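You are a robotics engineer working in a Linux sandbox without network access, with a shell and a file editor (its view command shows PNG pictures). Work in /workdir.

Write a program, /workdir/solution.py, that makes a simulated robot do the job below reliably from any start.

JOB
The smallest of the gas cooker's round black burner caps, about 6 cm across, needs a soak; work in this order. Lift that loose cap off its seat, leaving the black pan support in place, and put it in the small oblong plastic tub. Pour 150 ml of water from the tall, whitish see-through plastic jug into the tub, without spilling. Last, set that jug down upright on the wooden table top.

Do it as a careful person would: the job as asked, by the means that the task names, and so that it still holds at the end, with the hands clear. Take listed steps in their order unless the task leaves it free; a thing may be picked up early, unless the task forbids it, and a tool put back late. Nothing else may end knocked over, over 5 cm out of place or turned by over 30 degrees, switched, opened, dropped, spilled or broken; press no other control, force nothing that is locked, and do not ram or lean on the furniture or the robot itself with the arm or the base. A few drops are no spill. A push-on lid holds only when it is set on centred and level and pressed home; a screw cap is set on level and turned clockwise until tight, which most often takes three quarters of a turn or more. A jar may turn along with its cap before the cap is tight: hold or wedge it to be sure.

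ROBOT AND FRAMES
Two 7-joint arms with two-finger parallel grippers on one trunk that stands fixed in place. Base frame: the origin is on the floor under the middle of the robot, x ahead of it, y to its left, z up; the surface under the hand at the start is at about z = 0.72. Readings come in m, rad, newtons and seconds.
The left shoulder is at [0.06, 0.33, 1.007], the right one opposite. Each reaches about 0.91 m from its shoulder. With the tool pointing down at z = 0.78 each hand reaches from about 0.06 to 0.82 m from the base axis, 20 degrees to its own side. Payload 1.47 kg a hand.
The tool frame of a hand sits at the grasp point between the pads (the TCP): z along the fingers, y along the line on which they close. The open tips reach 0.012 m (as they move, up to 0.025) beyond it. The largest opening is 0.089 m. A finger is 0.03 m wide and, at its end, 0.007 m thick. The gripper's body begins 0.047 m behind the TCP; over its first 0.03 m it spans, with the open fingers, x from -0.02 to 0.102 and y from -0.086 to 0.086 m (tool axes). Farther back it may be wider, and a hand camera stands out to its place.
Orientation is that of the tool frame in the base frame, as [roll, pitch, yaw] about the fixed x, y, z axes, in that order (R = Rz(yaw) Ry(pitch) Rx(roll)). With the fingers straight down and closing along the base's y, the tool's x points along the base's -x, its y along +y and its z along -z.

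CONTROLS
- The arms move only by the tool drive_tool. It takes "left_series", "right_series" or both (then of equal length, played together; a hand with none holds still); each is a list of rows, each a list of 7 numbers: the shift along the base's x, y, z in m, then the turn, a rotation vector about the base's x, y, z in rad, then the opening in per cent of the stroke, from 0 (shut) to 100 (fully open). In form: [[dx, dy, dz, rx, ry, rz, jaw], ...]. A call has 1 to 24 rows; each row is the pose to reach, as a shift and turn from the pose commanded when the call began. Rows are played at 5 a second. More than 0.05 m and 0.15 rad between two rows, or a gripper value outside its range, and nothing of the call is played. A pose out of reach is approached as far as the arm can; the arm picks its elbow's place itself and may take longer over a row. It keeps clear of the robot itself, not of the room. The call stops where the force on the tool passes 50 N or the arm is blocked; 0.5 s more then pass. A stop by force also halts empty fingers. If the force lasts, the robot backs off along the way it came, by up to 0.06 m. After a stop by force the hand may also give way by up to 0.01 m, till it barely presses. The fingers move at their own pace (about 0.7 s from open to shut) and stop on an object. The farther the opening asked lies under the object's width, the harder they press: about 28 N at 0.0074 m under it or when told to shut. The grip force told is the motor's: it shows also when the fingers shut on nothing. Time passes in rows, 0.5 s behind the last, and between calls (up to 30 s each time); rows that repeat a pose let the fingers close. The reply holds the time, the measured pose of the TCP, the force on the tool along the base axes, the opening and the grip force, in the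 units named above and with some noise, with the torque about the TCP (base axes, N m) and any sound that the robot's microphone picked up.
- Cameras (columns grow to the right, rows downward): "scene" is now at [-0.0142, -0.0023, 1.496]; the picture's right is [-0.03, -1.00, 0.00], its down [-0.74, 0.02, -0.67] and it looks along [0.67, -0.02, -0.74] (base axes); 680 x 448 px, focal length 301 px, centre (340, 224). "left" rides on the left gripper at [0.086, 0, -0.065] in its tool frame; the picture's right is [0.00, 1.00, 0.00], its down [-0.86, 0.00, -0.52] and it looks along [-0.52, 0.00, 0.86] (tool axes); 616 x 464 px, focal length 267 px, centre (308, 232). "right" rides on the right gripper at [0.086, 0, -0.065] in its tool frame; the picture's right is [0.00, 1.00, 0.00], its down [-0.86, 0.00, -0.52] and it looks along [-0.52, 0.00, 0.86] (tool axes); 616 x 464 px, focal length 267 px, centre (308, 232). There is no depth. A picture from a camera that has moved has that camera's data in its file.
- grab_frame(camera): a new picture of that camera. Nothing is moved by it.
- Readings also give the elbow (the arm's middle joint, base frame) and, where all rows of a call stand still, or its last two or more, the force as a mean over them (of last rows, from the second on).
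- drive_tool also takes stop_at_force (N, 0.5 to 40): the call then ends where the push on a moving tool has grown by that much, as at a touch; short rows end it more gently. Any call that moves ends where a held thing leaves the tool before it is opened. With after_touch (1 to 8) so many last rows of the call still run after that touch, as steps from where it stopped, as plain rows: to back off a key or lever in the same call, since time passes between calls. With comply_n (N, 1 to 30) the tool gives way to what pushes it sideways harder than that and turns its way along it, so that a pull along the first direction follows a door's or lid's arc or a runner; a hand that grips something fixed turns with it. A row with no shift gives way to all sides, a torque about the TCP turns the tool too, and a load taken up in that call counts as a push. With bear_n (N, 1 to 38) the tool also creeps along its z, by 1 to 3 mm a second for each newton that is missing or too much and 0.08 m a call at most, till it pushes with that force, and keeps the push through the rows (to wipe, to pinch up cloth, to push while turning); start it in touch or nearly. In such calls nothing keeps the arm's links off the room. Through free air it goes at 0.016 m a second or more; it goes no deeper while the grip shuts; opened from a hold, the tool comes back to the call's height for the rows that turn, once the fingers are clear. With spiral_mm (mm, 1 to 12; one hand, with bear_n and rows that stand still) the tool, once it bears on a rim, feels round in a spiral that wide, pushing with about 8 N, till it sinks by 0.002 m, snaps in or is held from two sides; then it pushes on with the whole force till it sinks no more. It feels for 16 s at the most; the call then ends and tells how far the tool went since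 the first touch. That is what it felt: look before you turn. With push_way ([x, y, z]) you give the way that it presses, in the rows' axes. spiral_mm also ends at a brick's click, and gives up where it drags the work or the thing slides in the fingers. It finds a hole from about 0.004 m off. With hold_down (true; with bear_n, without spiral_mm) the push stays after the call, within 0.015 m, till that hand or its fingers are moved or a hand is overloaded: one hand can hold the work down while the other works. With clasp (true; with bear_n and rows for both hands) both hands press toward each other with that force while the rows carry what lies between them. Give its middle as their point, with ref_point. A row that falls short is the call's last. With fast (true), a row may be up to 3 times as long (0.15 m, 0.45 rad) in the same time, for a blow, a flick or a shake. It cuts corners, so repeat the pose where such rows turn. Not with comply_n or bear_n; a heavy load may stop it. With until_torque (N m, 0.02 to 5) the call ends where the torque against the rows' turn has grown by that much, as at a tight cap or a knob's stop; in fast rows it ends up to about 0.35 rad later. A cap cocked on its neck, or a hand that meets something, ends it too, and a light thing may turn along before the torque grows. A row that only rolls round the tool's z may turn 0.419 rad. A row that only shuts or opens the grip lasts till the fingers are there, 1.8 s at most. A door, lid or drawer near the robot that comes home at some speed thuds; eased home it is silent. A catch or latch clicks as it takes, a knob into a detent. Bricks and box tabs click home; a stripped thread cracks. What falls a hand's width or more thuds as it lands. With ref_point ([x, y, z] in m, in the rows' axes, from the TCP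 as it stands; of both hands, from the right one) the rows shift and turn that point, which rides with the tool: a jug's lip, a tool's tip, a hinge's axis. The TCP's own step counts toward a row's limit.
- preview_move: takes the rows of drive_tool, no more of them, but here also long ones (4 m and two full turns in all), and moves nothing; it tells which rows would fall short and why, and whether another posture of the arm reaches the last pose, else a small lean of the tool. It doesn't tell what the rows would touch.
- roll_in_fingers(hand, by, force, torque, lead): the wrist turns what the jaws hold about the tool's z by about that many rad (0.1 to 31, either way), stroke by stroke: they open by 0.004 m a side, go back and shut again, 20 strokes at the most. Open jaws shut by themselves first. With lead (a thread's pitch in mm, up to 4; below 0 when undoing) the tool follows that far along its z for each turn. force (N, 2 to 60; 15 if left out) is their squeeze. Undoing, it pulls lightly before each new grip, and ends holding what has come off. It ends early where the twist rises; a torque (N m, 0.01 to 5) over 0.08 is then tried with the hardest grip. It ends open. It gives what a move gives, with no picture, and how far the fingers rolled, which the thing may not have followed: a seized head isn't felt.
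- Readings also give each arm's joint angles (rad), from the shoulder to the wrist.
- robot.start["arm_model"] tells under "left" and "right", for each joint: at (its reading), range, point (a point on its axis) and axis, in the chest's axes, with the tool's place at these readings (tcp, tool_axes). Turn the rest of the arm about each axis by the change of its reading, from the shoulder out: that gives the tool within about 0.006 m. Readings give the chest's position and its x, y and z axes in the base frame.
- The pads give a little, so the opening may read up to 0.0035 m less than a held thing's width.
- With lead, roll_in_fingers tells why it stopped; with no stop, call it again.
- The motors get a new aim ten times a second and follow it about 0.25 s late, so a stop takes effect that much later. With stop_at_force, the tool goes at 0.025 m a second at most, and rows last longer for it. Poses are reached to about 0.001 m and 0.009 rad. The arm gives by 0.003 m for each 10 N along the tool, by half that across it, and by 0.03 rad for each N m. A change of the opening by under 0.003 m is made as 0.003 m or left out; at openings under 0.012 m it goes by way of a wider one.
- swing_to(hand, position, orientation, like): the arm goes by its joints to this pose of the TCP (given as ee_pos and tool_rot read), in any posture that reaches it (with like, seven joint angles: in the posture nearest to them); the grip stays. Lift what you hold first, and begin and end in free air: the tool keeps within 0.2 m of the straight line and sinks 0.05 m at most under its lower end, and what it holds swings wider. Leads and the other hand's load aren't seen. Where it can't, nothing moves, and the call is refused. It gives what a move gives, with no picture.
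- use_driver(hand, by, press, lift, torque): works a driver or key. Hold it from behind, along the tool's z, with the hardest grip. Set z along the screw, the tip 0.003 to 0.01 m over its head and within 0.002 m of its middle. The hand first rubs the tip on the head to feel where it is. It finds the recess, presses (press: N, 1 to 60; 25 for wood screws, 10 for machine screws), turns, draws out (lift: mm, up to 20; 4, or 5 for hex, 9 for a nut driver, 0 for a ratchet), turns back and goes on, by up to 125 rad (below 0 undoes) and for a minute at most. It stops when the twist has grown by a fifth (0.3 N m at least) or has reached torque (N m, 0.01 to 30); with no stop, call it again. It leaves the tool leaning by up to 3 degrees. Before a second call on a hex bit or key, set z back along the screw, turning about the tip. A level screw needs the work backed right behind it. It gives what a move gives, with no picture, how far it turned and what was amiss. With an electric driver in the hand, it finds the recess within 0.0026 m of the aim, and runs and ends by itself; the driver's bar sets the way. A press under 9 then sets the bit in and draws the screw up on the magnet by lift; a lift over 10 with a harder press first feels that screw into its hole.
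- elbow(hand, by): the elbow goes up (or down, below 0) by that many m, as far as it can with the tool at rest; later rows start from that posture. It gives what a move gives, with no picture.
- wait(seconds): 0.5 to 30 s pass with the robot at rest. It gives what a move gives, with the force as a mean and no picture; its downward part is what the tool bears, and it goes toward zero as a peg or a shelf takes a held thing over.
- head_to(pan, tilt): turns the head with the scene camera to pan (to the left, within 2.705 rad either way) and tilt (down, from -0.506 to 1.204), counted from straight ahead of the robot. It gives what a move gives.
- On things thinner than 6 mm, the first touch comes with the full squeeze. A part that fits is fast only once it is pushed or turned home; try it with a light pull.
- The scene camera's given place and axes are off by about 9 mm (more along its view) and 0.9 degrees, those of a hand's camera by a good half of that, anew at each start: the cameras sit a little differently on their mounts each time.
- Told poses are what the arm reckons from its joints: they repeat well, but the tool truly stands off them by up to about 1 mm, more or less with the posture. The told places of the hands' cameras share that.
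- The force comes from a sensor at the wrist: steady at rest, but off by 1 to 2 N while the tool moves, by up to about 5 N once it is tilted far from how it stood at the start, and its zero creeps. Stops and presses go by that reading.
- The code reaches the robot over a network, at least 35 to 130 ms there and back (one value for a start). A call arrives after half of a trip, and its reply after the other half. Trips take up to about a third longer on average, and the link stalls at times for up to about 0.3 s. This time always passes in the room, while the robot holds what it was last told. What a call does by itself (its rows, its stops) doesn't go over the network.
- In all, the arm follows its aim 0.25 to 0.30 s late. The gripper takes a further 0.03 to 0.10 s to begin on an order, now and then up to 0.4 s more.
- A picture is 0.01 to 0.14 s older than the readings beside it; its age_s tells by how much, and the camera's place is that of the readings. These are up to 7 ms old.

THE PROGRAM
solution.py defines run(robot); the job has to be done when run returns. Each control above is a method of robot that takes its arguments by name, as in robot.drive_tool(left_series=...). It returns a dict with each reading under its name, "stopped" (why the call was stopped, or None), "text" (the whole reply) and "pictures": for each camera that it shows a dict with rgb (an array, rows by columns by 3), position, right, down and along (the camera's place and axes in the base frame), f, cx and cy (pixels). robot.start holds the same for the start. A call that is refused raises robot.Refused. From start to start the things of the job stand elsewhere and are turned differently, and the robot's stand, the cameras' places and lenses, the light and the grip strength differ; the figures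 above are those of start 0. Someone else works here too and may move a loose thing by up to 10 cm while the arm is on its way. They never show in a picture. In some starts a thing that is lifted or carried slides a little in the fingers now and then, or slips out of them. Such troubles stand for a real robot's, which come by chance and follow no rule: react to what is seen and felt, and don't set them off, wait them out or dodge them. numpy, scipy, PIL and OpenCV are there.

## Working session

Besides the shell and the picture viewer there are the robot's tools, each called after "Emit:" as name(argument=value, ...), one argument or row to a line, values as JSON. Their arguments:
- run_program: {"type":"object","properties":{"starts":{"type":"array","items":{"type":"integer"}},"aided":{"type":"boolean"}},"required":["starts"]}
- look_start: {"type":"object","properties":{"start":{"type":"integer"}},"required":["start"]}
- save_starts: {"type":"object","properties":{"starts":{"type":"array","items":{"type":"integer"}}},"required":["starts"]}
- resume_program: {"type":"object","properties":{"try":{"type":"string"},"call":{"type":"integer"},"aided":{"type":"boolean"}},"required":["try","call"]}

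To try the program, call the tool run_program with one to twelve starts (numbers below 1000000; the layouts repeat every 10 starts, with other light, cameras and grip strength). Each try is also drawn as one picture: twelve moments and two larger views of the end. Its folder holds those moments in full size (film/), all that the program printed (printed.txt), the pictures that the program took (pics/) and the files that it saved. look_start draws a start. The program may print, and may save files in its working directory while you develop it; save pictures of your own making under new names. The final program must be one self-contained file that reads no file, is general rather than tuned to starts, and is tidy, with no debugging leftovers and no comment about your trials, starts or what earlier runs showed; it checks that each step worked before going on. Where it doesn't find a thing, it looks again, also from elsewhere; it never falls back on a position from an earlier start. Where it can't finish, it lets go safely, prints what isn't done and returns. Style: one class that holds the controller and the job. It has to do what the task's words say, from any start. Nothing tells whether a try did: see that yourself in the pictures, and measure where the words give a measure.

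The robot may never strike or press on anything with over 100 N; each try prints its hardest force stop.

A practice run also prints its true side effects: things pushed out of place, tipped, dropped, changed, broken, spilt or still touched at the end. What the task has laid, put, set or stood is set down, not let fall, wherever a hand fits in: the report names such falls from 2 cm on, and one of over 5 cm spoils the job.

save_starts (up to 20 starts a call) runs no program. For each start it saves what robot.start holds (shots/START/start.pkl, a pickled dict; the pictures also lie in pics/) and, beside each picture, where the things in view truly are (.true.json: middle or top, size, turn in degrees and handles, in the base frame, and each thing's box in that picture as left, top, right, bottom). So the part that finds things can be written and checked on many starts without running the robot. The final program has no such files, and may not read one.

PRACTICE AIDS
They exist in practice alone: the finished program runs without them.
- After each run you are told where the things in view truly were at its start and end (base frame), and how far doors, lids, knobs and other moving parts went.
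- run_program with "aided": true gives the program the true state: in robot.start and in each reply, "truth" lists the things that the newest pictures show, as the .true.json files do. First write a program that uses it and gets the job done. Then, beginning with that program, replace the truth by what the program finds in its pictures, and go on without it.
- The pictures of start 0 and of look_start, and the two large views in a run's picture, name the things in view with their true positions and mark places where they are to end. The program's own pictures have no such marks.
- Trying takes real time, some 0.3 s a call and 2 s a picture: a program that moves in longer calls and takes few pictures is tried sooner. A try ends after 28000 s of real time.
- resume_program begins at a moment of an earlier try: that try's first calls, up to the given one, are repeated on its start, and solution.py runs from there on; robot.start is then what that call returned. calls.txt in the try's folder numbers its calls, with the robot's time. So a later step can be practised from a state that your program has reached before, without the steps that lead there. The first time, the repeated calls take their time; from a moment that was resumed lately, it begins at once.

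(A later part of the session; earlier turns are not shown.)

```bash
cd /workdir && sed -n 420,830p dev/core.py
```

```text
    def load(self):
        """The weight on the left hand at rest, in ml of water, including the sensor's offset."""
        return -self.call("wait", seconds=1.5)["left_mean force"][2] * 1000 / 9.81

    def rows(self, hand, start, poses):
        return [[*map(float, m[:3, 3] - start[:3, 3]), *map(float, turn_of(m[:3, :3] @ start[:3, :3].T)),
                 self.jaw[hand]] for m in poses]

    def play(self, hand, poses, **options):
        """Drives through poses, one a row. Gives the reason if the arm was stopped."""
        start = self.tool(hand)
        size = int(np.ceil(len(poses) / np.ceil(len(poses) / 18)))
        for k in range(0, len(poses), size):
            part = poses[k:k + size]
            if self.call("drive_tool", **{hand + "_series": self.rows(hand, start, part)}, **options)["stopped"]:
                return self.state["stopped"]
            start = part[-1]
        return None

    def path(self, hand, targets, step, angle):
        poses = [self.tool(hand)]
        for target in targets:
            poses += between(poses[-1], target, step, angle)
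        return poses[1:]

    def move(self, hand, *targets, step=0.04, angle=0.13):
        """Goes through free air by way of the targets, and checks that the last one was reached."""
        for _ in range(2):
            stopped = self.play(hand, self.path(hand, targets, step, angle) + [targets[-1]])
            if stopped:
                raise RuntimeError(f"the {hand} arm was stopped: {stopped}")
            miss = np.linalg.inv(self.tool(hand)) @ targets[-1]
            if np.linalg.norm(miss[:3, 3]) < 0.006 and np.linalg.norm(turn_of(miss[:3, :3])) < 0.04:
                return
            targets = targets[-1:]
        raise RuntimeError(f"the {hand} hand fell short of its aim")

    def feel(self, hand, target, step=0.002, force=2.5):
        """Creeps toward a pose and tells whether something was touched on the way."""
        return self.play(hand, self.path(hand, [target], step, 0.02), stop_at_force=force) is not None

    def grip(self, hand, jaw):
        self.jaw[hand] = jaw
        self.call("drive_tool", **{hand + "_series": [[0, 0, 0, 0, 0, 0, jaw]]})

    def roll_toward(self, hand, target):
        """Rolls the tool in place to face like the target, the way round that its last joint allows."""
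        here = self.tool(hand)
        spin = Rotation.from_matrix(here[:3, :3].T @ target[:3, :3]).as_quat()
        joint = self.state[hand + "_joint angles"][6] * (1 if hand == "right" else -1)
        joint += wrap(self.bearing(hand, target) - self.bearing(hand, here))
        angle = wrap(2 * np.arctan2(spin[2], spin[3]))
        if abs(joint + angle) > 3.2:
            angle -= np.copysign(2 * np.pi, joint + angle)
        while abs(angle) > 0.3:
            part, here = np.clip(angle, -2.8, 2.8), self.tool(hand)
            stopped = self.play(hand, between(here, here @ pose(axes=turn([0, 0, part])), 1.0, 0.36))
            if stopped:
                raise RuntimeError(f"the {hand} wrist was stopped: {stopped}")
            angle -= part

    def reaches(self, hand, *targets):
        """Asks the arm whether it can go through these poses from where it is."""
        poses = self.path(hand, targets, 1.0, 1.0)
        reply = self.robot.preview_move(**{hand + "_series": self.rows(hand, self.tool(hand), poses)})
        return "fall short" not in reply["text"]

    @staticmethod
    def bearing(hand, at):
        x, y, _ = at[:3, 3] - SHOULDER[hand]
        return float(np.arctan2(y, x))

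    @staticmethod
    def stretch(hand, at):
        return apart(at, pose(SHOULDER[hand]))

    def from_above(self, hand, place, yaw):
        """The tool pose that points down at a place, leaning outward as little as the reach demands."""
        at = pose(place)
        lean = np.clip((self.stretch(hand, at) - REACH_DOWN) / 0.25, 0, 0.4)
        bearing = self.bearing(hand, at)
        leaning = turn(lean * np.array([np.sin(bearing), -np.cos(bearing), 0]))
        return pose(place, leaning @ turn([0, 0, yaw]) @ FINGERS_DOWN)

    def park(self, hand):
        """Takes an empty hand to where it hides nothing and its camera overlooks the table."""
        here, goal = self.tool(hand), PARK[hand]
        if np.allclose(here, goal, atol=0.02) and self.jaw[hand] == OPEN:
            return
        if here[2, 2] < -0.8:
            up = at_height(here, max(here[2, 3], SEAT + 0.07))
            back = pose([min(0.42 - up[0, 3], 0), 0, 0]) @ up
            self.move(hand, up, back, pose([*goal[:2, 3], max(here[2, 3], goal[2, 3])], here[:3, :3]))
        else:
            self.move(hand, here @ pose([0, 0, -0.07]), goal)
        self.grip(hand, OPEN)
        orientation = Rotation.from_matrix(goal[:3, :3]).as_euler("xyz")
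        self.call("swing_to", hand=hand, position=goal[:3, 3].tolist(), orientation=orientation.tolist(),
                  like=PARK_POSTURE[hand])

    # ----------------------------------------------------------------------------------- looking

    def view(self, camera, picture):
        rgb = cv2.GaussianBlur(np.asarray(picture["rgb"], np.float32), (0, 0), 0.7)
        clear = np.zeros(rgb.shape[:2], np.float32)
        clear[4:-4, 4:-4] = 1
        carrier = camera_pose(picture) if camera == "scene" else self.tool(camera)
        return dict(pose=carrier @ self.mount[camera], f=picture["f"],
                    centre=np.array([picture["cx"], picture["cy"]]) - 0.5,
                    rgb=rgb, red=rgb[..., 0].copy(), blue=rgb[..., 2].copy(), clear=clear)

    def picture(self, camera):
        return self.robot.grab_frame(camera=camera)["pictures"][camera]

    def look(self, camera):
        """A new view, in which the robot's own parts and what it holds are marked as hiding what lies behind."""
        view, hiding = self.view(camera, self.picture(camera)), []
        for hand in HANDS:
            tool = self.tool(hand)
            if hand == camera:
                parts = finger_boxes(self.opening(hand), FINGER_WITH_LINKS) + [box([0, 0.03], [-0.09, 0.09], [-0.047])]
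            else:
                parts = [box([-0.02, 0.03], [-0.07, 0.07], [-0.09, 0.01])]
                joints = [SHOULDER[hand], self.state[hand + "_elbow"], *moved(tool, [[0, 0, -0.27], [0, 0, -0.09]])]
                hiding += [rod(a, b, 0.06) for a, b in zip(joints, joints[1:])]
            hiding += [moved(tool, part) for part in parts + [ring(0.038, 0.011)] * (hand == self.cap_hand)]
        for points in hiding:
            paint(view, view["clear"], points, 0)
        return view

    def calibrate(self, hand):
        """Finds how a hand's camera sits on its mount from where it sees the open fingers.

        The brightest pixels of all its pictures so far show the fingers against a light background.
        """
        fingers = dict(parts=finger_boxes(self.opening(hand), FINGER), channel="red", polarity=-1)
        view, told = self.view(hand, self.picture(hand)), self.told_mount[hand]
        self.brightest[hand] = np.maximum(self.brightest[hand], view["red"])
        view.update(pose=told, red=self.brightest[hand])
        guesses = [search([view], fingers, [pose(z * UP)], [0.014, 0.012, 0.004], 0.002)[0]
                   for z in np.linspace(-0.018, 0.018, 7)]
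        spread = np.array([0.004] * 3 + [0.006] * 3)
        seen, share = best_fit([view], fingers, guesses, spread, told[:3, 3])
        if share < 0.5:
            self.move(hand, pose([0.04, 0, 0.03]) @ self.tool(hand) @ pose(axes=turn([0, 0, 0.4])))
            self.brightest[hand] = np.maximum(self.brightest[hand], self.view(hand, self.picture(hand))["red"])
            raise RuntimeError(f"the {hand} camera does not show the fingers clearly")
        self.mount[hand] = np.linalg.inv(seen) @ told

    def survey(self):
        """Clears the view, calibrates the cameras, and finds the tub, the bare table and the jug."""
        self.call("head_to", pan=HEAD[0], tilt=HEAD[1])
        for hand in HANDS:
            self.park(hand)
            self.calibrate(hand)
        self.mount["scene"] = np.eye(4)
        scene, rough = self.sight_tub(TABLE, 0.02)
        self.tub = self.refine_tub([self.look("left"), self.look("right")], at_height(rough, TABLE), 0.04)
        if self.tub is None:
            raise RuntimeError("the hand cameras do not see the tub")
        self.mount["scene"] = pose((self.tub[:3, 3] - rough[:3, 3]) @ scene["pose"][:3, :3])
        self.map_table()
        self.jug = self.sight_jug()

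    def overlook(self):
        self.call("head_to", pan=HEAD[0], tilt=HEAD[1])
        return self.look("scene")

    def sight(self, shape, guesses, reach, height_doubt=1e-4):
        """Looks for a shape round the guesses with the scene camera, turning the head if need be."""
        spread = np.array([0.01, 0.01, height_doubt, 1e-4, 1e-4, 0.15])
        for pan, tilt in ((None, None), (0.45, 0.85), (-0.25, 0.85), HEAD):
            if pan is not None:
                self.call("head_to", pan=pan, tilt=tilt)
            view, best, merit = self.look("scene"), None, 0.5
            for guess in guesses:
                near, score = search([view], shape, [guess], [*reach, 0], 0.008 if shape is CAP else 0.012)
                found, share = fit([view], shape, near, spread, reach=4)
                if score * share > merit:
                    best, merit = found, score * share
            if best is not None:
                return view, best
        raise RuntimeError(f"the scene camera does not show the {shape['name']}")

    def sight_tub(self, height, doubt=1e-4):
        guesses = [upright(WORKTOP + height * UP, k * np.pi / 12) for k in range(12)]
        return self.sight(TUB, guesses, (0.33, 0.55), doubt)

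    def refine_tub(self, views, guess, reach):
        """The tub's pose from a search round a guess, or None."""
        turned = [upright(guess[:3, 3], yaw_of(guess) + k * np.pi / 12) for k in range(-2, 3)]
        near = [search([view], TUB, turned, [reach, reach, 0], 0.01)[0] for view in views]
        tub, share = best_fit(views, TUB, near + [guess], np.array([0.01, 0.01, 0.0005, 1e-4, 1e-4, 0.15]), reach=10)
        return tub if share > 0.5 else None

    def find_tub(self):
        """Looks for the tub anew and tells whether it still stands where it stood."""
        views = [self.look(camera) for camera in ("scene", self.cap_hand or "right")]
        if self.jug_in_hand is not None:
            for view in views:
                paint(view, view["clear"], moved(self.held_jug(), JUG["parts"][0]), 0)
        tub = self.refine_tub(views, self.tub, 0.13)
        if tub is None:
            tub = self.sight_tub(self.tub[2, 3])[1]
        still = apart(tub, self.tub) < 0.015 and abs(wrap(yaw_of(tub) - yaw_of(self.tub), np.pi)) < 0.12
        seen_from_near = apart(views[1]["pose"], tub) < 0.15
        if seen_from_near or not still:
            self.tub = tub
        return still

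    def sight_jug(self):
        """The standing jug's rough pose. Its handle is taken to face the robot until a hand looks."""
        guesses = [pose(WORKTOP + z * UP) for z in (FRAME_TOP, self.tub[2, 3])]
        return self.sight(JUG_BODY, guesses, (0.33, 0.55))[1]

    def follow_jug(self):
        """Looks for the standing jug anew. While an arm hides it, the place where it was last seen holds."""
        if self.jug_in_hand is None:
            with suppress(RuntimeError):
                self.jug = self.sight_jug()

    def sight_cap(self):
        """The cap's rough pose. Once moved, it is a new dark patch on the table or else lies by its burner."""
        if self.burner is None:
            return self.sight(CAP, [at_height(self.jug, z) for z in (SEAT, self.tub[2, 3])], (0.25, 0.25))[1]
        scene = self.overlook()
        uv = project(scene, CELLS)
        table = cv2.dilate(self.room_map, np.ones((17, 17), np.uint8)) > 0
        dark = table & (sample(scene["clear"], uv) > 0.5) & (sample(scene["red"], uv) < 0.55 * self.table_red)
        patch = cv2.GaussianBlur(np.float32(dark), (0, 0), 0.02 / CELL)
        cell = np.unravel_index(patch.argmax(), patch.shape)
        return pose([*CELLS[cell][:2], self.tub[2, 3]] if patch[cell] > 0.2 else self.burner[:3, 3])

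    def map_table(self):
        """Marks the cells that have the colour of the wood in front of the robot, and those under the tub."""
        scene = self.overlook()
        uv = project(scene, CELLS)
        self.table_red = sample(scene["red"] * scene["clear"], uv)
        colour = np.log(sample(cv2.medianBlur(scene["rgb"], 5), uv) + 8)
        clear = sample(scene["clear"], uv) > 0.5
        distance = np.linalg.norm(CELLS[..., :2] - self.tub[:2, 3], axis=-1)
        in_front = (np.abs(CELLS - [0.38, 0.15, TABLE]) < [0.12, 0.3, 1]).all(-1)
        tint = colour - np.median(colour[clear & in_front & (distance > 0.11)], 0)
        red, green, blue = np.moveaxis(tint, -1, 0)
        wood = clear & (np.abs(red - green) < 0.09) & (np.abs(blue - green) < 0.16) & (green > -0.6)
        under_tub = np.zeros_like(scene["clear"])
        paint(scene, under_tub, moved(self.tub, TUB["parts"][0] * [1.25, 1.2, 1]), 1)
        wood = cv2.medianBlur((wood | (sample(under_tub, uv) > 0.5)).astype(np.uint8), 5)
        wood[[0, -1]] = wood[:, [0, -1]] = 0
        wood = cv2.morphologyEx(wood, cv2.MORPH_OPEN, np.ones((9, 9), np.uint8))
        regions = cv2.connectedComponents(wood, connectivity=4)[1]
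        table = regions == regions.flat[distance.argmin()]
        self.room_map = cv2.distanceTransform(table.astype(np.uint8), cv2.DIST_L2, 5) * CELL

    def room(self, points):
        """The least distance from any of the points, seen from above, to what is not bare table."""
        return float(sample(self.room_map, (points[None, :, 1::-1] - CELLS[0, 0, 1::-1]) / CELL).min())

    def bare_spot(self, near, radius):
        """The place on the table nearest to a wish with so much room, away from the job's loose things."""
        room = self.room_map
        for thing, margin, gone in ((self.tub, 0.11, False), (self.jug, 0.18, self.jug_in_hand is not None),
                                    (self.cap, 0.15, self.cap_hand is not None or apart(self.cap, self.tub) < 0.06)):
            if not gone:
                room = np.minimum(room, np.linalg.norm(CELLS[..., :2] - thing[:2, 3], axis=-1) - margin)
        cost = np.linalg.norm(CELLS[..., :2] - near, axis=-1) + 20 * np.maximum(radius - room, 0)
        cell = np.unravel_index(cost.argmin(), cost.shape)
        if room[cell] < 0.7 * radius:
            raise RuntimeError("there is no free place on the table")
        return np.array([*CELLS[cell][:2], self.tub[2, 3]])

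    # ----------------------------------------------------------------------------------- the cap

    def cap_into_tub(self):
        """Ends when the cap is seen in the tub. One that fell in is taken again and laid down properly."""
        for _ in range(3):
            if self.cap_hand and not self.holds_cap():
                self.cap_hand, self.cap_fell = None, True
            if self.cap_hand is None:
                self.clear_view()
                self.find_tub()
                if not self.cap_fell and self.cap_in_tub():
                    return
                self.cap, self.cap_fell = self.sight_cap(), False
                self.take_cap()
            self.deliver_cap()
        raise RuntimeError("the cap is not in the tub")

    def clear_view(self):
        self.park("right")
        if self.jug_in_hand is None:
            self.park("left")

    def holds_cap(self):
        return abs(self.opening(self.cap_hand) - 2 * CAP_RADIUS) < 0.008

    def cap_in_tub(self):
        """Whether the scene camera shows the cap on the tub's floor."""
        view = self.look("scene")
        cap, score = search([view], CAP, [raised(self.tub, 0.003)], [0.06, 0.06, 0], 0.006)
        x, y, _ = moved(np.linalg.inv(self.tub), cap[:3, 3])
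        return score > 0.6 and abs(x) < 0.03 and abs(y) < 0.055

    def clear_jug_from(self, hand, poses, margin=0.025):
        """Lifts the jug aside, if the right hand would pass too near it on its way through the poses."""
        if hand == "right" and self.jug_in_hand is None:
            way = [m for a, b in zip(poses, poses[1:]) for m in between(a, b, 0.02, 0.3)]
            points = np.vstack([moved(m, HAND_OUTLINE) for m in way])[:, :2]
            body, handle = moved(self.jug, [[0, 0, 0], [-0.1, 0, 0]])[:, :2]
            if min(np.linalg.norm(points - body, axis=1).min() - 0.062,
                   np.linalg.norm(points - handle, axis=1).min() - 0.03) < margin:
                self.take_jug()
        if self.jug_in_hand is not None and apart(self.held_jug(), ASIDE) > 0.02:
            self.carry_jug(ASIDE)

    def take_cap(self):
        """Finds the cap from near, wherever it lies, grips it by its rim and lifts it clear of the cooker."""
        hand = "right"
        if self.on_table() and self.stretch("left", self.cap) < REACH_DOWN - 0.03 and apart(self.cap, self.jug) > 0.22:
            if max(self.stretch("right", self.tub), self.stretch("right", self.cap)) > REACH_DOWN:
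                hand = "left"
                self.put_jug_back()
                self.move(hand, self.from_above(hand, PARK[hand][:3, 3], -np.pi / 2))
        self.approach_cap(hand)
        for _ in range(20):
            before = self.cap
            self.hover(hand)
            self.refine_cap(self.look(hand), 0.05)
            if apart(self.cap, before) < 0.006:
                if self.on_table() or self.yaw_among_bars() is not None:
                    self.close_on_cap(hand)
                    return
                self.slide_cap(hand)
        raise RuntimeError("the fingers find no room round the cap")

    def on_table(self):
        return self.cap[2, 3] < HOB - 0.025

    def seated(self):
        return not self.on_table() and (self.burner is None or apart(self.cap, self.burner) < 0.012)

    def floor_height(self):
        """The height of what a dropped cap lies on."""
        return self.tub[2, 3] if self.on_table() else HOB

    def bars_from(self, at):
        """How far off the z axis of a pose, along its x and y, the bars and the bare burner's edge are."""
        points = np.linspace(BARS[:, 0], BARS[:, 1], 60).reshape(-1, 3)
        if not self.seated():
            points = np.vstack([points, ring(0.022, 0)])
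        return np.abs(moved(np.linalg.inv(at) @ self.burner, points)[:, :2])

    def yaw_among_bars(self):
        """The yaw with which the cap can be gripped and lifted without touching the pan support, or None."""
        def room(yaw):
            beyond = np.abs(self.bars_from(upright(self.cap[:3, 3], yaw)) - [0, 0.045]) - [0.016, 0.008]
            return np.linalg.norm(np.maximum(beyond, 0), axis=1).min() - BAR_RADIUS

        best = max(np.radians(np.arange(-120, 60, 3)), key=lambda a: min(room(a), 0.008) - 0.004 * abs(a - CAP_YAW))
        free = np.linalg.norm(self.bars_from(self.cap), axis=1).min() > CAP_RADIUS + BAR_RADIUS - 0.001
        return best if self.seated() or (free and room(best) > 0.002 and self.cap[2, 3] < HOB + 0.007) else None

    def tub_in_way(self, yaw):
        """How far the tub's wall reaches into the room that the fingers need beside the cap."""
        fingers = moved(upright(self.cap[:3, 3], yaw), box([-0.016, 0, 0.016], [-0.056, -0.04, 0.04, 0.056], [0]))
        beyond = np.abs(moved(np.linalg.inv(self.tub), fingers)[:, :2]) - TUB["parts"][0].max(0)[:2]
        return max(0.02 - np.abs(beyond.max(1) + 0.004).min(), 0)

    def grasp_pose(self, hand):
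        """The tool pose at the cap's underside in which the fingers have most room."""
        if self.on_table():
            yaw = self.roomy_yaw(hand, self.cap, ALL_ROUND, [5 * self.tub_in_way(yaw) for yaw in ALL_ROUND])
        else:
            yaw = None if self.burner is None else self.yaw_among_bars()
        return self.from_above(hand, self.cap[:3, 3], CAP_YAW if yaw is None else yaw)

    def approach_cap(self, hand):
        """Brings the hand over the cap from the robot's side, and looks at it and at the pan support."""
        over = raised(self.grasp_pose(hand), 0.07)
        first_look = pose([-0.015, -0.04 if hand == "right" else 0.02, 0.04]) @ over
        self.follow_jug()
        gate = pose([min(over[0, 3], self.jug[0, 3] - 0.23), first_look[1, 3], SEAT + 0.13], over[:3, :3])
        self.clear_jug_from(hand, [gate, first_look, over])
        self.roll_toward(hand, over)
        self.move(hand, gate, first_look)
        view = self.look(hand)
        self.refine_cap(view, 0.11)
        if self.burner is None and not self.on_table():
            turned = [upright(self.cap[:3, 3], yaw) for yaw in np.radians(np.arange(-45, 46, 3))]
            self.burner = search([view], SUPPORT, turned, [0, 0, 0], 0.004)[0]

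    def refine_cap(self, view, reach):
        """Fits the cap in a hand camera's view. Once dropped, it may lie aslant or stand on its edge."""
        if self.on_table() and apart(self.cap, self.tub) > 0.06:
            paint(view, view["clear"], moved(self.tub, TUB["parts"][0]), 0)
        elif not self.on_table() and self.burner is not None:
            for bar in SUPPORT["parts"]:
                paint(view, view["clear"], moved(self.burner, bar), 0)
        heights = [self.floor_height()] if self.on_table() else [HOB, SEAT, SEAT + 0.012]
        flat = [at_height(self.cap, z) for z in heights]
        aslant = [m @ upright(CAP_RADIUS * np.sin(tilt) * UP, yaw, tilt) for m in flat[:2]
                  for tilt in (0.4, 1.0, np.pi / 2) for yaw in ALL_ROUND[::3]]
        best, merit = None, 0.4
        for guesses, slant, handicap in ((flat, 0.01, 0), (flat, 0.15, 0.04), (aslant, 0.2, 0.08)):
            found = sorted((search([view], CAP, [m], [reach, reach, 0], 0.005) for m in guesses), key=lambda r: -r[1])
            spread = np.array([0.01] * 3 + [slant, slant, 1e-4])
            cap, share = best_fit([view], CAP, [m for m, _ in found[:8]], spread, reach=10)
            if share - handicap > merit:
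                best, merit = cap, share - handicap
        if best is None:
```

```bash
cd /workdir && sed -n 830,1201p dev/core.py
```

```text
        if best is None:
            raise RuntimeError("the hand camera does not show the cap")
        self.cap, self._m = pose(moved(best, 0.0055 * UP) - 0.0055 * UP), (merit, np.degrees(np.arccos(best[2, 2])))

    def hover(self, hand):
        """Holds the open fingers over the cap, with the jug out of the way there and on the way out."""
        grasp = self.grasp_pose(hand)
        self.clear_jug_from(hand, [self.tool(hand), grasp] + self.way_out(hand, grasp) * self.seated(), 0.012)
        self.roll_toward(hand, grasp)
        self.jaw[hand] = ROUND_CAP if self.on_table() or self.seated() else CLOSE_TO_CAP
        top = 2 * self.cap[2, 3] - self.floor_height() + 0.011
        self.move(hand, at_height(grasp, 0.036 + max(top, self.tub[2, 3] + 0.03 if self.on_table() else PRONG_TOP)))

    def slide_cap(self, hand):
        """Slides the cap toward a roomy gap with the shut fingertips on it, as far as the bars let them go."""
        place = self.cap[:3, 3]
        goal = moved(self.burner, toward_roomy_gap(*moved(np.linalg.inv(self.burner), place)[:2]))
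        shift = (goal - place) * [1, 1, 0]
        axes = max((self.from_above(hand, p, CAP_YAW)[:3, :3] for p in (place, goal)), key=lambda m: m[2, 2])

        def share(offset):
            way = [pose(place + offset + k * shift, axes) for k in np.linspace(0, 1, 21)]
            free = [np.linalg.norm(self.bars_from(m), axis=1).min() > BAR_RADIUS + 0.018 for m in way]
            return (np.cumprod(free).sum() - 1) / 20

        offsets = [d + 0.011 * UP for d in grid([0.027, 0.027, 0], 0.003) if np.linalg.norm(d) < 0.028]
        offset = max(offsets, key=lambda d: np.linalg.norm(shift) * share(d) - 0.4 * np.linalg.norm(d[:2]))
        if share(offset) <= 0:
            raise RuntimeError("the fingertips do not get at the cap")
        shift *= share(offset)
        top = pose(place + offset, axes) @ pose([0, 0, -0.012 - finger_advance(0)])
        above = at_height(top, self.tool(hand)[2, 3])
        self.clear_jug_from(hand, [above, pose(shift) @ above], 0.012)
        self.grip(hand, SHUT)
        self.move(hand, above, step=0.015)
        if self.feel(hand, raised(top, -0.02), step=0.004, force=2.0):
            self.play(hand, self.path(hand, [pose(shift) @ self.tool(hand)], 0.003, 0.1), bear_n=4.0)
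            self.cap = at_height(pose(place + shift), HOB)
        self.move(hand, at_height(self.tool(hand), above[2, 3]), step=0.015)

    def close_on_cap(self, hand):
        """Lowers the fingers past the cap's rim, as far as what it lies on lets them, shuts them and lifts."""
        grasp = self.grasp_pose(hand)
        advance = finger_advance(2 * CAP_RADIUS) - finger_advance(self.opening(hand))
        grasp = grasp @ pose([0, 0, 0.006 + CAP_RADIUS * abs(grasp[2, 1]) - 0.012 - finger_advance(2 * CAP_RADIUS)])
        self.move(hand, at_height(grasp, 0.025 + (self.tub[2, 3] + 0.035 if self.on_table() else PRONG_TOP)))
        if self.feel(hand, grasp if self.seated() else at_height(grasp, self.floor_height() + 0.008), step=0.003):
            if self.tool(hand)[2, 3] > grasp[2, 3] + 0.008:
                self.move(hand, raised(grasp, 0.08), step=0.015)
                raise RuntimeError("the fingers met something beside the cap")
            self.move(hand, raised(self.tool(hand), advance))
        self.grip(hand, SHUT)
        self.cap_hand = hand
        if not self.holds_cap():
            self.cap_hand = None
            self.grip(hand, CLOSE_TO_CAP)
            raise RuntimeError("the fingers did not close on the cap")
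        lifted = at_height(self.tool(hand), self.carry_height(self.on_table()))
        self.move(hand, raised(self.tool(hand), 0.008), raised(self.tool(hand), 0.016), lifted, step=0.009)
        if not self.on_table():
            self.move(hand, *self.way_out(hand, lifted), step=0.03)

    def way_out(self, hand, start):
        """The way off the cooker, with the hand's flat side to the jug, and down toward the table."""
        x, y, _ = self.burner[:3, 3]
        lane, high = max(start[1, 3], y + 0.004), self.carry_height(False)
        places = [(start[0, 3], lane, high), (x - 0.2, lane, high), (x - 0.28, lane - 0.035, self.carry_height(True))]
        return [self.from_above(hand, place, -np.pi / 2) for place in places]

    def carry_height(self, over_table):
        """The height of the tool that carries the cap just clear of the tub, or of the pan support."""
        return 0.031 + (self.tub[2, 3] + TUB_HEIGHT if over_table else PRONG_TOP)

    def roomy_yaw(self, hand, place, yaws, penalties=0.0):
        """Of the yaws within the wrist's range, the one that keeps the lowered hand clearest of things."""
        yaws = np.asarray(yaws, float)
        rooms = [min(0.07, self.room(moved(upright(place[:3, 3], yaw), HAND_OUTLINE))) for yaw in yaws]
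        strain = np.abs(wrap(yaws - self.bearing(hand, place) - (0.15 if hand == "right" else -0.15)))
        return float(yaws[np.argmax(np.array(rooms) - penalties - 0.002 * strain - (strain > 2.85))])

    def deliver_cap(self):
        """Lays the held cap in the tub, or on the table for the other hand if the tub is out of reach."""
        hand = self.cap_hand
        for _ in range(4):
            if self.stretch(hand, self.tub) > REACH_DOWN:
                self.put_cap_down()
                return
            askew = np.tile(np.radians(np.arange(-25, 26, 5)), 2)
            yaws = yaw_of(self.tub) + askew + np.repeat([0, np.pi], len(askew) // 2)
            yaw = self.roomy_yaw(hand, self.tub, yaws, 0.03 * np.abs(askew))
            self.bring_cap(self.from_above(hand, self.tub[:3, 3], yaw))
            if self.check_tub_below():
                self.lay_cap(self.from_above(hand, self.tub[:3, 3] + 0.002 * UP, yaw))
                return
        raise RuntimeError("the tub keeps moving")

    def check_tub_below(self):
        """Whether the tub is still under the held cap. Where it is hidden, the hand backs off to look."""
        for _ in range(2):
            with suppress(RuntimeError):
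                return self.find_tub()
            self.move(self.cap_hand, pose([-0.05, 0, 0.08]) @ self.tool(self.cap_hand), step=0.03)
        return self.find_tub()

    def put_cap_down(self):
        """Lays a held cap on a bare part of the table, between the hands."""
        hand = self.cap_hand
        if hand and self.holds_cap():
            spot = self.bare_spot([0.37, 0.15], 0.09)
            floor = self.from_above(hand, spot, self.roomy_yaw(hand, pose(spot), ALL_ROUND))
            self.bring_cap(floor)
            self.lay_cap(floor)

    def bring_cap(self, floor):
        """Carries the cap low over the table to above a place, turning it where the hand has room."""
        hand, height = self.cap_hand, self.carry_height(True)
        start = at_height(self.tool(hand), height)
        if self.burner is not None:
            start[0, 3] = min(start[0, 3], self.burner[0, 3] - 0.25)
        self.follow_jug()
        self.clear_jug_from(hand, [start, pose(start[:3, 3], floor[:3, :3]), floor])
        self.move(hand, start, step=0.02)
        self.roll_toward(hand, floor)
        self.move(hand, at_height(floor, height), step=0.03)

    def lay_cap(self, floor):
        """Lowers the cap until it is felt to touch, and lets go."""
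        hand = self.cap_hand
        resting = floor @ pose([0, 0, -0.012 - finger_advance(2 * CAP_RADIUS)])
        self.move(hand, at_height(resting, self.tool(hand)[2, 3]), raised(resting, TUB_HEIGHT + 0.007), step=0.02)
        touched = self.feel(hand, raised(resting, 0.026), step=0.005, force=3.0)
        if touched or not self.feel(hand, raised(resting, -0.012)) or not self.holds_cap():
            self.move(hand, at_height(floor, self.carry_height(True)), step=0.02)
            raise RuntimeError("the cap did not come to rest where it should")
        self.grip(hand, CLOSE_TO_CAP)
        self.cap, self.cap_hand = pose(floor[:3, 3]), None
        self.move(hand, raised(self.tool(hand), 0.06), step=0.015)

    # ----------------------------------------------------------------------------------- the jug

    def held_jug(self):
        return self.tool("left") @ self.jug_in_hand

    def holding(self, jug):
        """The tool pose that puts the held jug in a pose."""
        return jug @ np.linalg.inv(self.jug_in_hand)

    def check_jug(self):
        if self.jug_in_hand is not None and not 0.008 < self.opening("left") < 0.026:
            self.jug_in_hand = None
            self.grip("left", ROUND_HANDLE)
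            raise RuntimeError("the jug's handle is not between the fingers")

    def refine_jug(self, guess, reach, yaws):
        view = self.look("left")
        body, _ = search([view], JUG_BODY, [guess], [reach, reach, 0], 0.008)
        turned = [upright(body[:3, 3], yaw_of(guess) + yaw) for yaw in yaws]
        near, _ = search([view], JUG, turned, [0.012, 0.012, 0.004], 0.004)
        jug, share = fit([view], JUG, near, np.array([0.005, 0.005, 0.003, 0.002, 0.002, 0.1]), reach=12)
        if share < 0.5:
            raise RuntimeError("the hand camera does not show the jug")
        return upright(jug[:3, 3], yaw_of(jug))

    def take_jug(self):
        """Grips the upright part of the handle from the side, just under its bend, and lifts the jug."""
        self.check_jug()
        if self.jug_in_hand is not None:
            return
        self.park("left")
        self.follow_jug()
        self.move("left", self.jug @ pose([0.02, 0.22, 0.06]) @ HANDLE_GRIP)
        jug = self.refine_jug(self.jug, 0.12, np.radians(np.arange(-90, 91, 7.5)))
        for gap in (0.13, 0.06):
            for _ in range(3):
                self.jaw["left"] = OPEN if gap > 0.1 else ROUND_HANDLE
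                self.move("left", jug @ pose([0, gap, 0]) @ HANDLE_GRIP, step=0.025)
                before, jug = jug, self.refine_jug(jug, 0.016, np.radians([-6, -3, 0, 3, 6]))
                if apart(jug, before) < 0.005:
                    break
        self.jug = jug
        self.move("left", jug @ pose([0, 0.045, 0]) @ HANDLE_GRIP, step=0.01)
        unladen = self.load()
        if self.feel("left", jug @ HANDLE_GRIP, step=0.004, force=3.0):
            raise RuntimeError("the fingers met something beside the handle")
        self.grip("left", SHUT)
        self.jug_in_hand = np.linalg.inv(HANDLE_GRIP)
        self.check_jug()
        self.move("left", raised(self.tool("left"), 0.01), raised(self.tool("left"), 0.04), step=0.008)
        if self.volume is None:
            self.volume = self.expected = self.load() - unladen - EMPTY_JUG
        self.watch_jug()

    def watch_jug(self):
        """Measures how the jug sits in the fingers now, and gives the view that shows it."""
        self.check_jug()
        view = self.look("left")
        spread, pivot = np.array([0.002, 0.003, 0.004, 0.04, 0.025, 0.04]), HANDLE_GRIP[:3, 3]
        jug, share = fit([view], JUG, self.held_jug(), spread, pivot, reach=16)
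        if share < 0.7:
            swings = [pose(pivot) @ pose(axes=turn([roll, 0, yaw])) @ pose(-pivot)
                      for roll in (-0.14, -0.07, 0, 0.07, 0.14) for yaw in (-0.07, 0, 0.07)]
            near, _ = search([view], JUG, [self.held_jug() @ m for m in swings], [0.009] * 3, 0.003)
            jug, share = best_fit([view], JUG, [jug, near], spread, pivot, reach=16)
        if share < 0.45:
            raise RuntimeError("the hand camera does not show how the jug is held")
        self.jug_in_hand = np.linalg.inv(self.tool("left")) @ jug
        return view

    def carry_jug(self, goal):
        """Takes the held jug to a pose, high enough to pass over the cooker and the tub."""
        jug = self.held_jug()
        targets = [goal]
        if apart(jug, goal) > 0.05:
            height = max(jug[2, 3], goal[2, 3], PRONG_TOP + 0.02)
            targets = [at_height(jug, height), at_height(goal, height), goal]
        self.move("left", *map(self.holding, targets), step=0.025, angle=0.07)
        self.check_jug()

    def right_jug(self):
        """Tips the held jug back where it is, high enough for its foot to swing over the tub."""
        jug, here = self.held_jug(), self.tool("left")
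        if tilt_of(jug) > 2 * CARRY_TILT:
            high = at_height(here, max(here[2, 3], self.tub[2, 3] + TUB_HEIGHT + 0.23))
            level = self.holding(upright(jug[:3, 3], yaw_of(jug), CARRY_TILT))
            self.move("left", high, pose(high[:3, 3], level[:3, :3]), step=0.02, angle=0.09)

    def headings(self, jug_at):
        """Headings for a held jug, of which jug_at gives the pose, those first that suit the arm best."""
        def strain(heading):
            wrist = jug_at(heading) @ HANDLE_GRIP @ pose([0, 0, -0.25])
            return abs(self.stretch("left", wrist) - 0.38)
        return sorted(np.radians(np.arange(-90, 21, 10)), key=strain)

    def stand_jug(self):
        """Stands the held jug on a bare part of the table."""
        self.check_jug()
        if self.jug_in_hand is None:
            return
        self.right_jug()
        for _ in range(3):
            spot = self.bare_spot([0.44, 0.12], 0.085)
            options = (upright(spot, heading) for heading in self.headings(lambda h: upright(spot, h)))
            goal = next((m for m in options if self.reaches("left", self.holding(raised(m, 0.14)), self.holding(m))),
                        None)
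            if goal is None:
                raise RuntimeError("the arm does not reach a free place on the table")
            self.carry_jug(raised(goal, TUB_HEIGHT + 0.03))
            self.find_tub()
            if apart(self.tub, goal) > 0.175:
                break
        self.lower_jug(goal)

    def put_jug_back(self):
        """Frees the left hand by standing the jug where it was taken from."""
        if self.jug_in_hand is not None:
            self.carry_jug(raised(self.jug, 0.04))
            self.lower_jug(self.jug)
            self.park("left")

    def lower_jug(self, goal):
        """Lowers the jug until it is felt to stand, lets go and takes the hand away."""
        self.watch_jug()
        self.carry_jug(raised(goal, 0.014))
        if not self.feel("left", self.holding(raised(goal, -0.015)), step=0.0015, force=2.0):
            self.carry_jug(raised(goal, 0.08))
            raise RuntimeError("the jug did not come to rest")
        self.jug = upright(self.held_jug()[:3, 3], yaw_of(self.held_jug()))
        self.grip("left", ROUND_HANDLE)
        self.jug_in_hand = None
        free = self.jug @ pose([0, 0, -0.002]) @ HANDLE_GRIP
        self.move("left", free, free @ pose([0, 0, -0.07]), step=0.01)

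    # --------------------------------------------------------------------------------- the water

    def pouring(self, heading, tilt):
        """The jug's pose with its lip over the tub, as low as it clears the rim and the table."""
        lip = self.tub[:3, 3] - 0.012 * np.array([np.cos(heading), np.sin(heading), 0])
        jug = upright(lip, heading, tilt) @ pose(-JUG_LIP)
        x, y, z = moved(np.linalg.inv(self.tub) @ jug, JUG_SKIN).T
        over_tub = (np.abs(x) < 0.075) & (np.abs(y) < 0.103)
        return raised(jug, (np.where(over_tub, TUB_HEIGHT, 0.004) - z).max() + 0.013 + 0.02 * np.cos(tilt) ** 2)

    def tip_to(self, tilt, angle=0.09):
        """Tips the jug over the tub, keeping its heading and its lip's place."""
        now, heading = tilt_of(self.held_jug()), yaw_of(self.held_jug())
        tilts = np.linspace(now, tilt, int(abs(tilt - now) / angle) + 2)[1:]
        self.move("left", *(self.holding(self.pouring(heading, t)) for t in tilts), angle=0.14)
        self.check_jug()

    def face_tub(self):
        """Brings the jug to the tub, nearly upright, from a side where it has room to lie down."""
        headings = self.headings(lambda h: self.pouring(h, 0.7))
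        rooms = {h: self.room(moved(self.pouring(h, 1.3), JUG["parts"][0])) for h in headings}
        for heading in sorted(headings, key=lambda h: rooms[h] < min(0.05, max(rooms[h] for h in headings[:4]))):
            way = [self.pouring(heading, tilt) for tilt in (CARRY_TILT, 0.8, 1.45)]
            if self.reaches("left", *map(self.holding, [at_height(way[0], PRONG_TOP + 0.02)] + way)):
                self.carry_jug(way[0])
                return
        raise RuntimeError("the arm cannot tip the jug over the tub")

    def check_aim(self):
        self.watch_jug()
        if not self.find_tub():
            raise RuntimeError("the tub was moved")

    def read_water(self):
        """Measures the water by its line, sought near what weight and flow tell; failing that, by those."""
        self.tip_to(READ_TILT)
        load = self.load()
        guess = self.expected if self.tare is None else (self.expected + load - self.tare) / 2
        doubt = 45 if self.line_seen else 90
        view = self.watch_jug()
        for count in range(2, 7):
            view["rgb"] += (self.look("left")["rgb"] - view["rgb"]) / count
            seen = water_in_view(view, self.held_jug(), guess - doubt, guess + doubt)
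            if seen is not None:
                break
        now = guess if seen is None else seen
        self.poured += self.volume - (now if self.line_seen else guess)
        if self.line_seen:
            self.crest_error += brim_tilt(self.expected) - brim_tilt(now)
        self.volume, self.expected, self.tare = now, now, load - now
        self.line_seen |= seen is not None

    def pour(self):
        """Pours most of the amount, measures what went, and tops up until it is right."""
        self.take_jug()
        self.right_jug()
        self.find_tub()
        self.face_tub()
        self.check_aim()
        for _ in range(6):
            self.read_water()
            missing = WANTED - self.poured
            if missing < 4:
                return
            self.dispense(missing - 20 if missing > 50 else missing)
        raise RuntimeError("the water does not run as it should")

    def dispense(self, amount):
        """Tips the jug until, by the flow law, the amount has run out."""
        goal = self.volume - amount
        self.tip_to(brim_tilt(self.volume) + self.crest_error - np.radians(5))
        self.check_aim()
        aim = brim_tilt(goal - 10) + self.crest_error
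        while self.expected > goal + 1 and aim < np.pi / 2:
            clock, tilt = self.state["clock"], tilt_of(self.held_jug())
            excess, missing = self.expected - capacity(tilt - self.crest_error), self.expected - goal
            if excess < missing + 4:
                self.tip_to(aim, angle=0.012)
                aim += 0.003
            else:
                seconds = FLOW_TIME * np.log(excess / (excess - missing)) - 1.0
                if seconds < 0.5:
                    break
                self.call("wait", seconds=float(seconds))
            times = np.arange(clock, self.state["clock"], 0.05)
            for t in np.interp(times, [clock, self.state["clock"] - 0.5], [tilt, tilt_of(self.held_jug())]):
                self.expected -= max(self.expected - capacity(t - self.crest_error), 0) * 0.05 / FLOW_TIME

    # ----------------------------------------------------------------------------------- the end

    def finish(self):
        self.stand_jug()
        self.clear_view()
        jug, share = fit([self.look("left"), self.look("scene")], JUG, self.jug, np.array([0.005] * 3 + [0.02] * 3))
        if share < 0.4 or jug[2, 2] < 0.99 or abs(jug[2, 3] - self.tub[2, 3]) > 0.015:
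            raise RuntimeError("the jug is not seen standing on the table")


def run(robot):
    CapSoaker(robot).run()
```

```bash
cd /workdir && cat dev/tail.py dev/x_drop.py dev/t_ref.py dev/build.sh dev/ed.py; ls dev runs
```

```text
# ======================================================================== DEV ONLY
import pickle as _pk, time as _time, traceback as _tb, functools as _ft
np.set_printoptions(precision=4, suppress=True, linewidth=200)
_LOG = dict(calls=[], views=[], events=[])
_ME = []
def _clk():
    return _ME[0].state["clock"] if _ME else 0.0
_TXT = []
def _p(*a):
    line = "[%6.1f] " % _clk() + " ".join(map(str, a)); _TXT.append(line)
    if any(w in line for w in ("STOPPED", "REFUSED", "END")): print(line[:150])
def _d(m):
    return "(%.4f %.4f %.4f y%.1f t%.1f)" % (*m[:3, 3], np.degrees(yaw_of(m)), np.degrees(tilt_of(m)))
_fit0, _search0, _wiv0 = fit, search, water_in_view
_QUIET = [0]; _SH = []
def fit(views, shape, guess, spread, *a, **k):
    r = _fit0(views, shape, guess, spread, *a, **k); _SH.append(r[1])
    if not _QUIET[0]:
        _p("   fit", shape.get("name", "fingers"), [v.get("id") for v in views], _d(r[0]), "share %.2f" % r[1])
        _LOG["events"].append(("fit", shape.get("name", "fingers"), [v.get("id") for v in views], r, guess))
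    return r
def search(views, shape, guesses, reach, step):
    r = _search0(views, shape, guesses, reach, step)
    if not _QUIET[0]:
        _p("   search", shape.get("name", "fingers"), _d(r[0]), "score %.2f" % r[1])
    return r
def water_in_view(view, jug, least, most):
    r = _wiv0(view, jug, least, most)
    _p("   WATER view", view.get("id"), "seen", r, "window %.0f..%.0f" % (least, most), "free", _wiv0(view, jug, 30, 1200))
    _LOG["events"].append(("water", view.get("id"), jug, r, least, most))
    return r

class _Proxy:
    def __init__(s, robot):
        if "_SNAP" in globals():
            if "left_ee_pos" not in robot.start: robot.start = robot.wait(seconds=0.5)
            robot.start["pictures"] = {h: robot.grab_frame(camera=h)["pictures"][h] for h in HANDS}
        s._r, s.start, s.Refused, s.n, s.truth = robot, robot.start, robot.Refused, 0, {}
        s.see(robot.start)
    def see(s, r):
        t = r.get("truth")
        if t:
            for th in (t["things"] if isinstance(t, dict) else t):
                s.truth[th["name"]] = th
    def __getattr__(s, name):
        f = getattr(s._r, name)
        def g(**k):
            t0 = _time.time()
            s.n += 1
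            try:
                r = f(**k)
            except s.Refused as e:
                _p("REFUSED", s.n, name, e); raise
            s.see(r)
            _LOG["calls"].append((s.n, name, k, {a: b for a, b in r.items() if a not in ("pictures", "truth")}, _time.time() - t0))
            if name == "preview_move":
                _p("PREVIEW", s.n, r["text"])
            elif r.get("stopped"):
                _p("touch" if "as was asked" in r["stopped"] else "STOPPED", s.n, name, r["stopped"][:34 if "as was asked" in r["stopped"] else 300], r.get("left_contact_force"), r.get("right_contact_force"))
            if name == "drive_tool" and ("sound" in r["text"].lower() or "thud" in r["text"].lower()):
                _p("SOUND", s.n, [l for l in r["text"].splitlines() if "sound" in l.lower() or "thud" in l.lower()])
            return r
        return g

class Dev(CapSoaker):
    def __init__(s, robot):
        s.jug_in_hand = s.tub = s.cap_hand = None; super().__init__(_Proxy(robot)); _ME.append(s)
    def calibrate(s, hand):
        _QUIET[0] += 1
        try:
            super().calibrate(hand)
        finally:
            _QUIET[0] -= 1
        m = np.linalg.inv(s.told_mount[hand]) @ s.mount[hand]
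        _p("   mount", hand, (m[:3, 3] * 1000).round(1), (turn_of(m[:3, :3]) * 1000).round(1), "share %.2f" % max(_SH[-7:]))
    def view(s, camera, picture):
        v = super().view(camera, picture); v["id"] = "%d_%s" % (s.robot.n, camera)
        _LOG["views"].append(dict(id=v["id"], camera=camera, pose=v["pose"], f=v["f"], centre=v["centre"], clock=_clk(),
            jpg=cv2.imencode(".png", np.ascontiguousarray(np.asarray(picture["rgb"], np.uint8)[..., ::-1]))[1],
            state={a: b for a, b in s.state.items() if a not in ("pictures", "truth")}, truth=dict(s.robot.truth),
            jug_in_hand=s.jug_in_hand, tub=s.tub, ref=v))
        return v
    def sight(s, shape, *a):
        _QUIET[0] += 1
        try:
            r = super().sight(shape, *a)
        finally:
            _QUIET[0] -= 1
        _p("   sight", shape["name"], r[0]["id"], _d(r[1]))
        return r
    def feel(s, hand, target, **k):
        if hand == "left" and s.jug_in_hand is not None: s.laden = np.mean([s.load() for _ in range(2)])
        return super().feel(hand, target, **k)
    def grip(s, hand, jaw):
        held = hand == "left" and s.jug_in_hand is not None and jaw == ROUND_HANDLE and hasattr(s, "laden")
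        super().grip(hand, jaw)
        if held: _p("END set-down weight %.1f volume %.1f" % (s.laden - np.mean([s.load() for _ in range(2)]), s.volume))
    def tr(s):
        return " ".join("%s %s y%s t%s" % (n.split()[-1], np.round(t["centre"], 4), t.get("yaw"), t.get("tilt")) for n, t in s.robot.truth.items()
                        if n in ("small burner cap", "clear plastic tub", "plastic jug"))
    def joints(s):
        return "L%s R%s" % (np.round(s.state["left_joint angles"], 2), np.round(s.state["right_joint angles"], 2))

def _wrap(name):
    f = getattr(Dev, name)
    def g(s, *a, **k):
        _p(">", name, "call", s.robot.n, *[_d(x) if getattr(x, "shape", 0) == (4, 4) else x for x in a if not isinstance(x, (list, dict))])
        _LOG.setdefault("snaps", []).append((s.robot.n, name, _pk.dumps({a_: b_ for a_, b_ in s.__dict__.items() if a_ not in ("robot", "state", "troubles", "brightest", "room_map") and not callable(b_)})))
        try:
            r = f(s, *a, **k)
        except Exception as e:
            _p("!", name, repr(e), s.joints()); raise
        extra = ""
        if name == "read_water": extra = "volume %.1f tare %.1f poured %.1f crest %.2f" % (s.volume, s.tare, s.poured, np.degrees(s.crest_error))
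        if name in ("refine_cap", "slide_cap", "close_on_cap"): extra = _d(s.cap) + " " + s.tr()[:48] + " tool %s" % s.tool("right")[:3, 3]
        if name == "dispense": extra = "expected %.1f" % s.expected
        if name == "take_jug": extra = "END volume %s opening %.4f" % (s.volume, s.opening("left"))
        if name == "watch_jug": extra = "in hand " + _d(HANDLE_GRIP @ s.jug_in_hand); r0 = None
        if name in ("find_tub", "survey"): extra = _d(s.tub) + " " + s.tr()
        if name in ("park", "roll_toward", "carry_jug", "tip_to", "take_cap", "lay_cap", "stand_jug", "bring_cap"): extra = s.joints()
        _p("<", name, r if isinstance(r, (bool, float, np.bool_)) else "", extra)
        return r
    setattr(Dev, name, g)
for _n in ("survey park roll_toward approach_cap refine_cap slide_cap close_on_cap hover find_tub cap_in_tub clear_jug_from take_cap deliver_cap bring_cap lay_cap take_jug watch_jug "
           "carry_jug stand_jug tip_to face_tub read_water dispense finish put_cap_down feel cap_into_tub pour").split():
    if hasattr(Dev, _n): _wrap(_n)

def _save():
    for v in _LOG["views"]:
        r = v.pop("ref", None)
        if r is not None:
            v["clear"] = cv2.imencode(".png", (r["clear"] * 255).astype(np.uint8))[1]
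    _LOG["room"] = _ME[0].room_map; _LOG["mount"] = _ME[0].mount
    open("dev.txt", "w").write("\n".join(_TXT) + "\n")
    _pk.dump(_LOG, open("log.pkl", "wb"))

def run(robot):
    t0 = _time.time()
    me = Dev(robot)
    if "_SNAP" in globals():
        import base64, zlib
        me.__dict__.update(_pk.loads(zlib.decompress(base64.b64decode(_SNAP))))
    try:
        _main(me)
    except Exception:
        print(_tb.format_exc())
    finally:
        _p("END real %.0f s cpu %.0f" % (_time.time() - t0, _time.process_time()))
        _save()

def _main(me):
    me.run()

def _main(me):
    """Practice of the recovery: the jaws are opened on the way out, then the program picks the cap up again."""
    rng = np.random.default_rng(int(abs(me.state["left_ee_pos"][0] * 1e4 + me.state["right_ee_pos"][1] * 3e4)) + int(me.brightest["left"].sum()) % 1000)
    me.attempt("survey", me.survey)
    def regain():
        if me.cap_hand and not me.holds_cap():
            me.cap_hand = None
        if me.cap_hand is None:
            me.clear_view(); me.find_tub()
            me.cap = me.sight_cap(); me.take_cap()
    for cycle in range(_CYCLES):
        ok = me.attempt("regain", regain, tries=4)
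        _p("END cycle", cycle, ok, me.cap_hand)
        if not ok or me.cap_hand != "right" or cycle == _CYCLES - 1: break
        h = "right"
        me.cap = pose(me.burner[:3, 3])
        start = at_height(me.grasp_pose(h), me.carry_height(False))
        way = me.way_out(h, start)
        try:
            me.move(h, at_height(me.tool(h), me.carry_height(False)), step=0.01)
            me.roll_toward(h, way[1])
            me.move(h, way[1], way[0], start, step=0.03)
        except RuntimeError:
            continue
        poses = me.path(h, way, 0.03, 0.13)
        rows = me.rows(h, me.tool(h), poses)
        k = int(rng.integers(5, 13))
        for r in rows[k:]: r[6] = 100.0
        me.call("drive_tool", right_series=rows[:min(k + 4, 14)]); me.jaw[h] = OPEN
        me.look("scene"); me.look(h)
        t = me.robot.truth["small burner cap"]
        _p("END dropped at x %.3f" % (poses[k][0, 3] - me.burner[0, 3]), (np.array(t["centre"]) - me.burner[:3, 3]).round(3), "tilt", t.get("tilt"))
_CYCLES = 4
import sys; sys.path.insert(0,'/workdir/dev')
from show import *
import glob,time
BUR={0:(0.701,-0.112),7:(0.701,-0.112),9:(0.701,-0.112),2:(0.701,-0.012),6:(0.751,-0.062)}
for f in sorted(sum([glob.glob(f'/workdir/runs/{r}_*/log.pkl') for r in sys.argv[1:]],[])):
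    L=load(f); st=int(f.split('start')[1].split('/')[0]); b=BUR.get(st%10,(0.701,-0.062))
    for n,name,pk in L['snaps']:
        if name!='refine_cap': continue
        vs=[v for v in L['views'] if v['id'].split('_')[0]==str(n) and v['camera']!='scene']
        if not vs: continue
        v=getview(L,vs[0]['id']); t=v['truth'].get('small burner cap')
        d=pickle.loads(pk); s=CapSoaker.__new__(CapSoaker); s.__dict__.update(d)
        if apart(s.cap,pose(t['centre']))>.13: continue
        v['clear']=np.zeros_like(v['clear']); v['clear'][4:-4,4:-4]=1; h=v['camera']; tool=toolof(v['state'],h)
        for part in finger_boxes(min(v['state'][h+'_opening'],STROKE),FINGER_WITH_LINKS)+[box([0,.03],[-.09,.09],[-.047])]: paint(v,v['clear'],moved(tool,part),0)
        t0=time.time()
        try: s.refine_cap(v,0.11 if v['pose'][2,3]-s.cap[2,3]>.15 else .05); r=((s.cap[:3,3]+[0,0,.0055]-t['centre'])*1000).round(1)
        except RuntimeError as e: r='FAIL'
        if t['tilt']!=0 or t['centre'][2]!=.83 or isinstance(r,str) or abs(r).max()>3: print(f[14:25],v['id'],(np.array(t['centre'])-[*b,.825]).round(3),t['tilt'],r,np.round(getattr(s,'_m',0),2),'%.1fs'%(time.time()-t0))
#!/bin/bash
# build.sh [main-snippet]
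cd /workdir; cat dev/core.py dev/tail.py $@ > solution.py; python3 -c "import ast;ast.parse(open('solution.py').read())" && echo built
class Ed:
    def __init__(s,f='/workdir/dev/core.py'): s.f=f; s.s=open(f).read()
    def rep(s,a,b,n=1):
        assert s.s.count(a)==n,(s.s.count(a),a)
        s.s=s.s.replace(a,b)
    def span(s,a,b,new):
        i=s.s.index(a); j=s.s.index(b,i+1); s.s=s.s[:i]+new+s.s[j:]
    def save(s): open(s.f,'w').write(s.s)
dev:
all0
build.sh
bun.py
c.png
c2.png
cal0.json
cal_002_start0.json
calls.py
core.py
core_v0.py
core_v009.py
crop.py
dv.py
e1.py
e2.py
e3.py
e4.py
e5.py
e6.py
ed.py
enh.py
feas.py
feas2.py
inhand.py
jugfit.py
kin.py
lib.py
m.png
m0.png
m1.png
m2.png
m_cap.py
m_read.py
models.py
mont.py
p.png
plot1.py
plt.py
rect.py
rel.py
s.py
sfm.py
show.py
snap.py
summ.py
t_cal.py
t_cal2.py
t_cap.py
t_fing.py
t_fing2.py
t_fing3.py
t_flow.py
t_flow2.py
t_jug.py
t_lev.py
t_lev2.py
t_off.py
t_off2.py
t_r.py
t_ref.py
t_sup.py
t_sup2.py
t_tub.py
t_wl.py
t_x.py
tail.py
vis.py
wat.py
x_drop.py

runs:
002_start0
003_start0
004_start0
005_start0
005_start1
005_start3
006_start0
006_start5
007_start0
007_start1
007_start2
007_start6
008_start1
009_start2
009_start3
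009_start4
009_start5
009_start6
009_start7
009_start8
009_start9
010_start0
010_start1
010_start2
010_start3
010_start4
010_start5
010_start6
010_start7
010_start8
010_start9
011_start10
011_start11
011_start15
011_start16
011_start18
012_start20
012_start21
012_start22
012_start25
012_start26
012_start28
```

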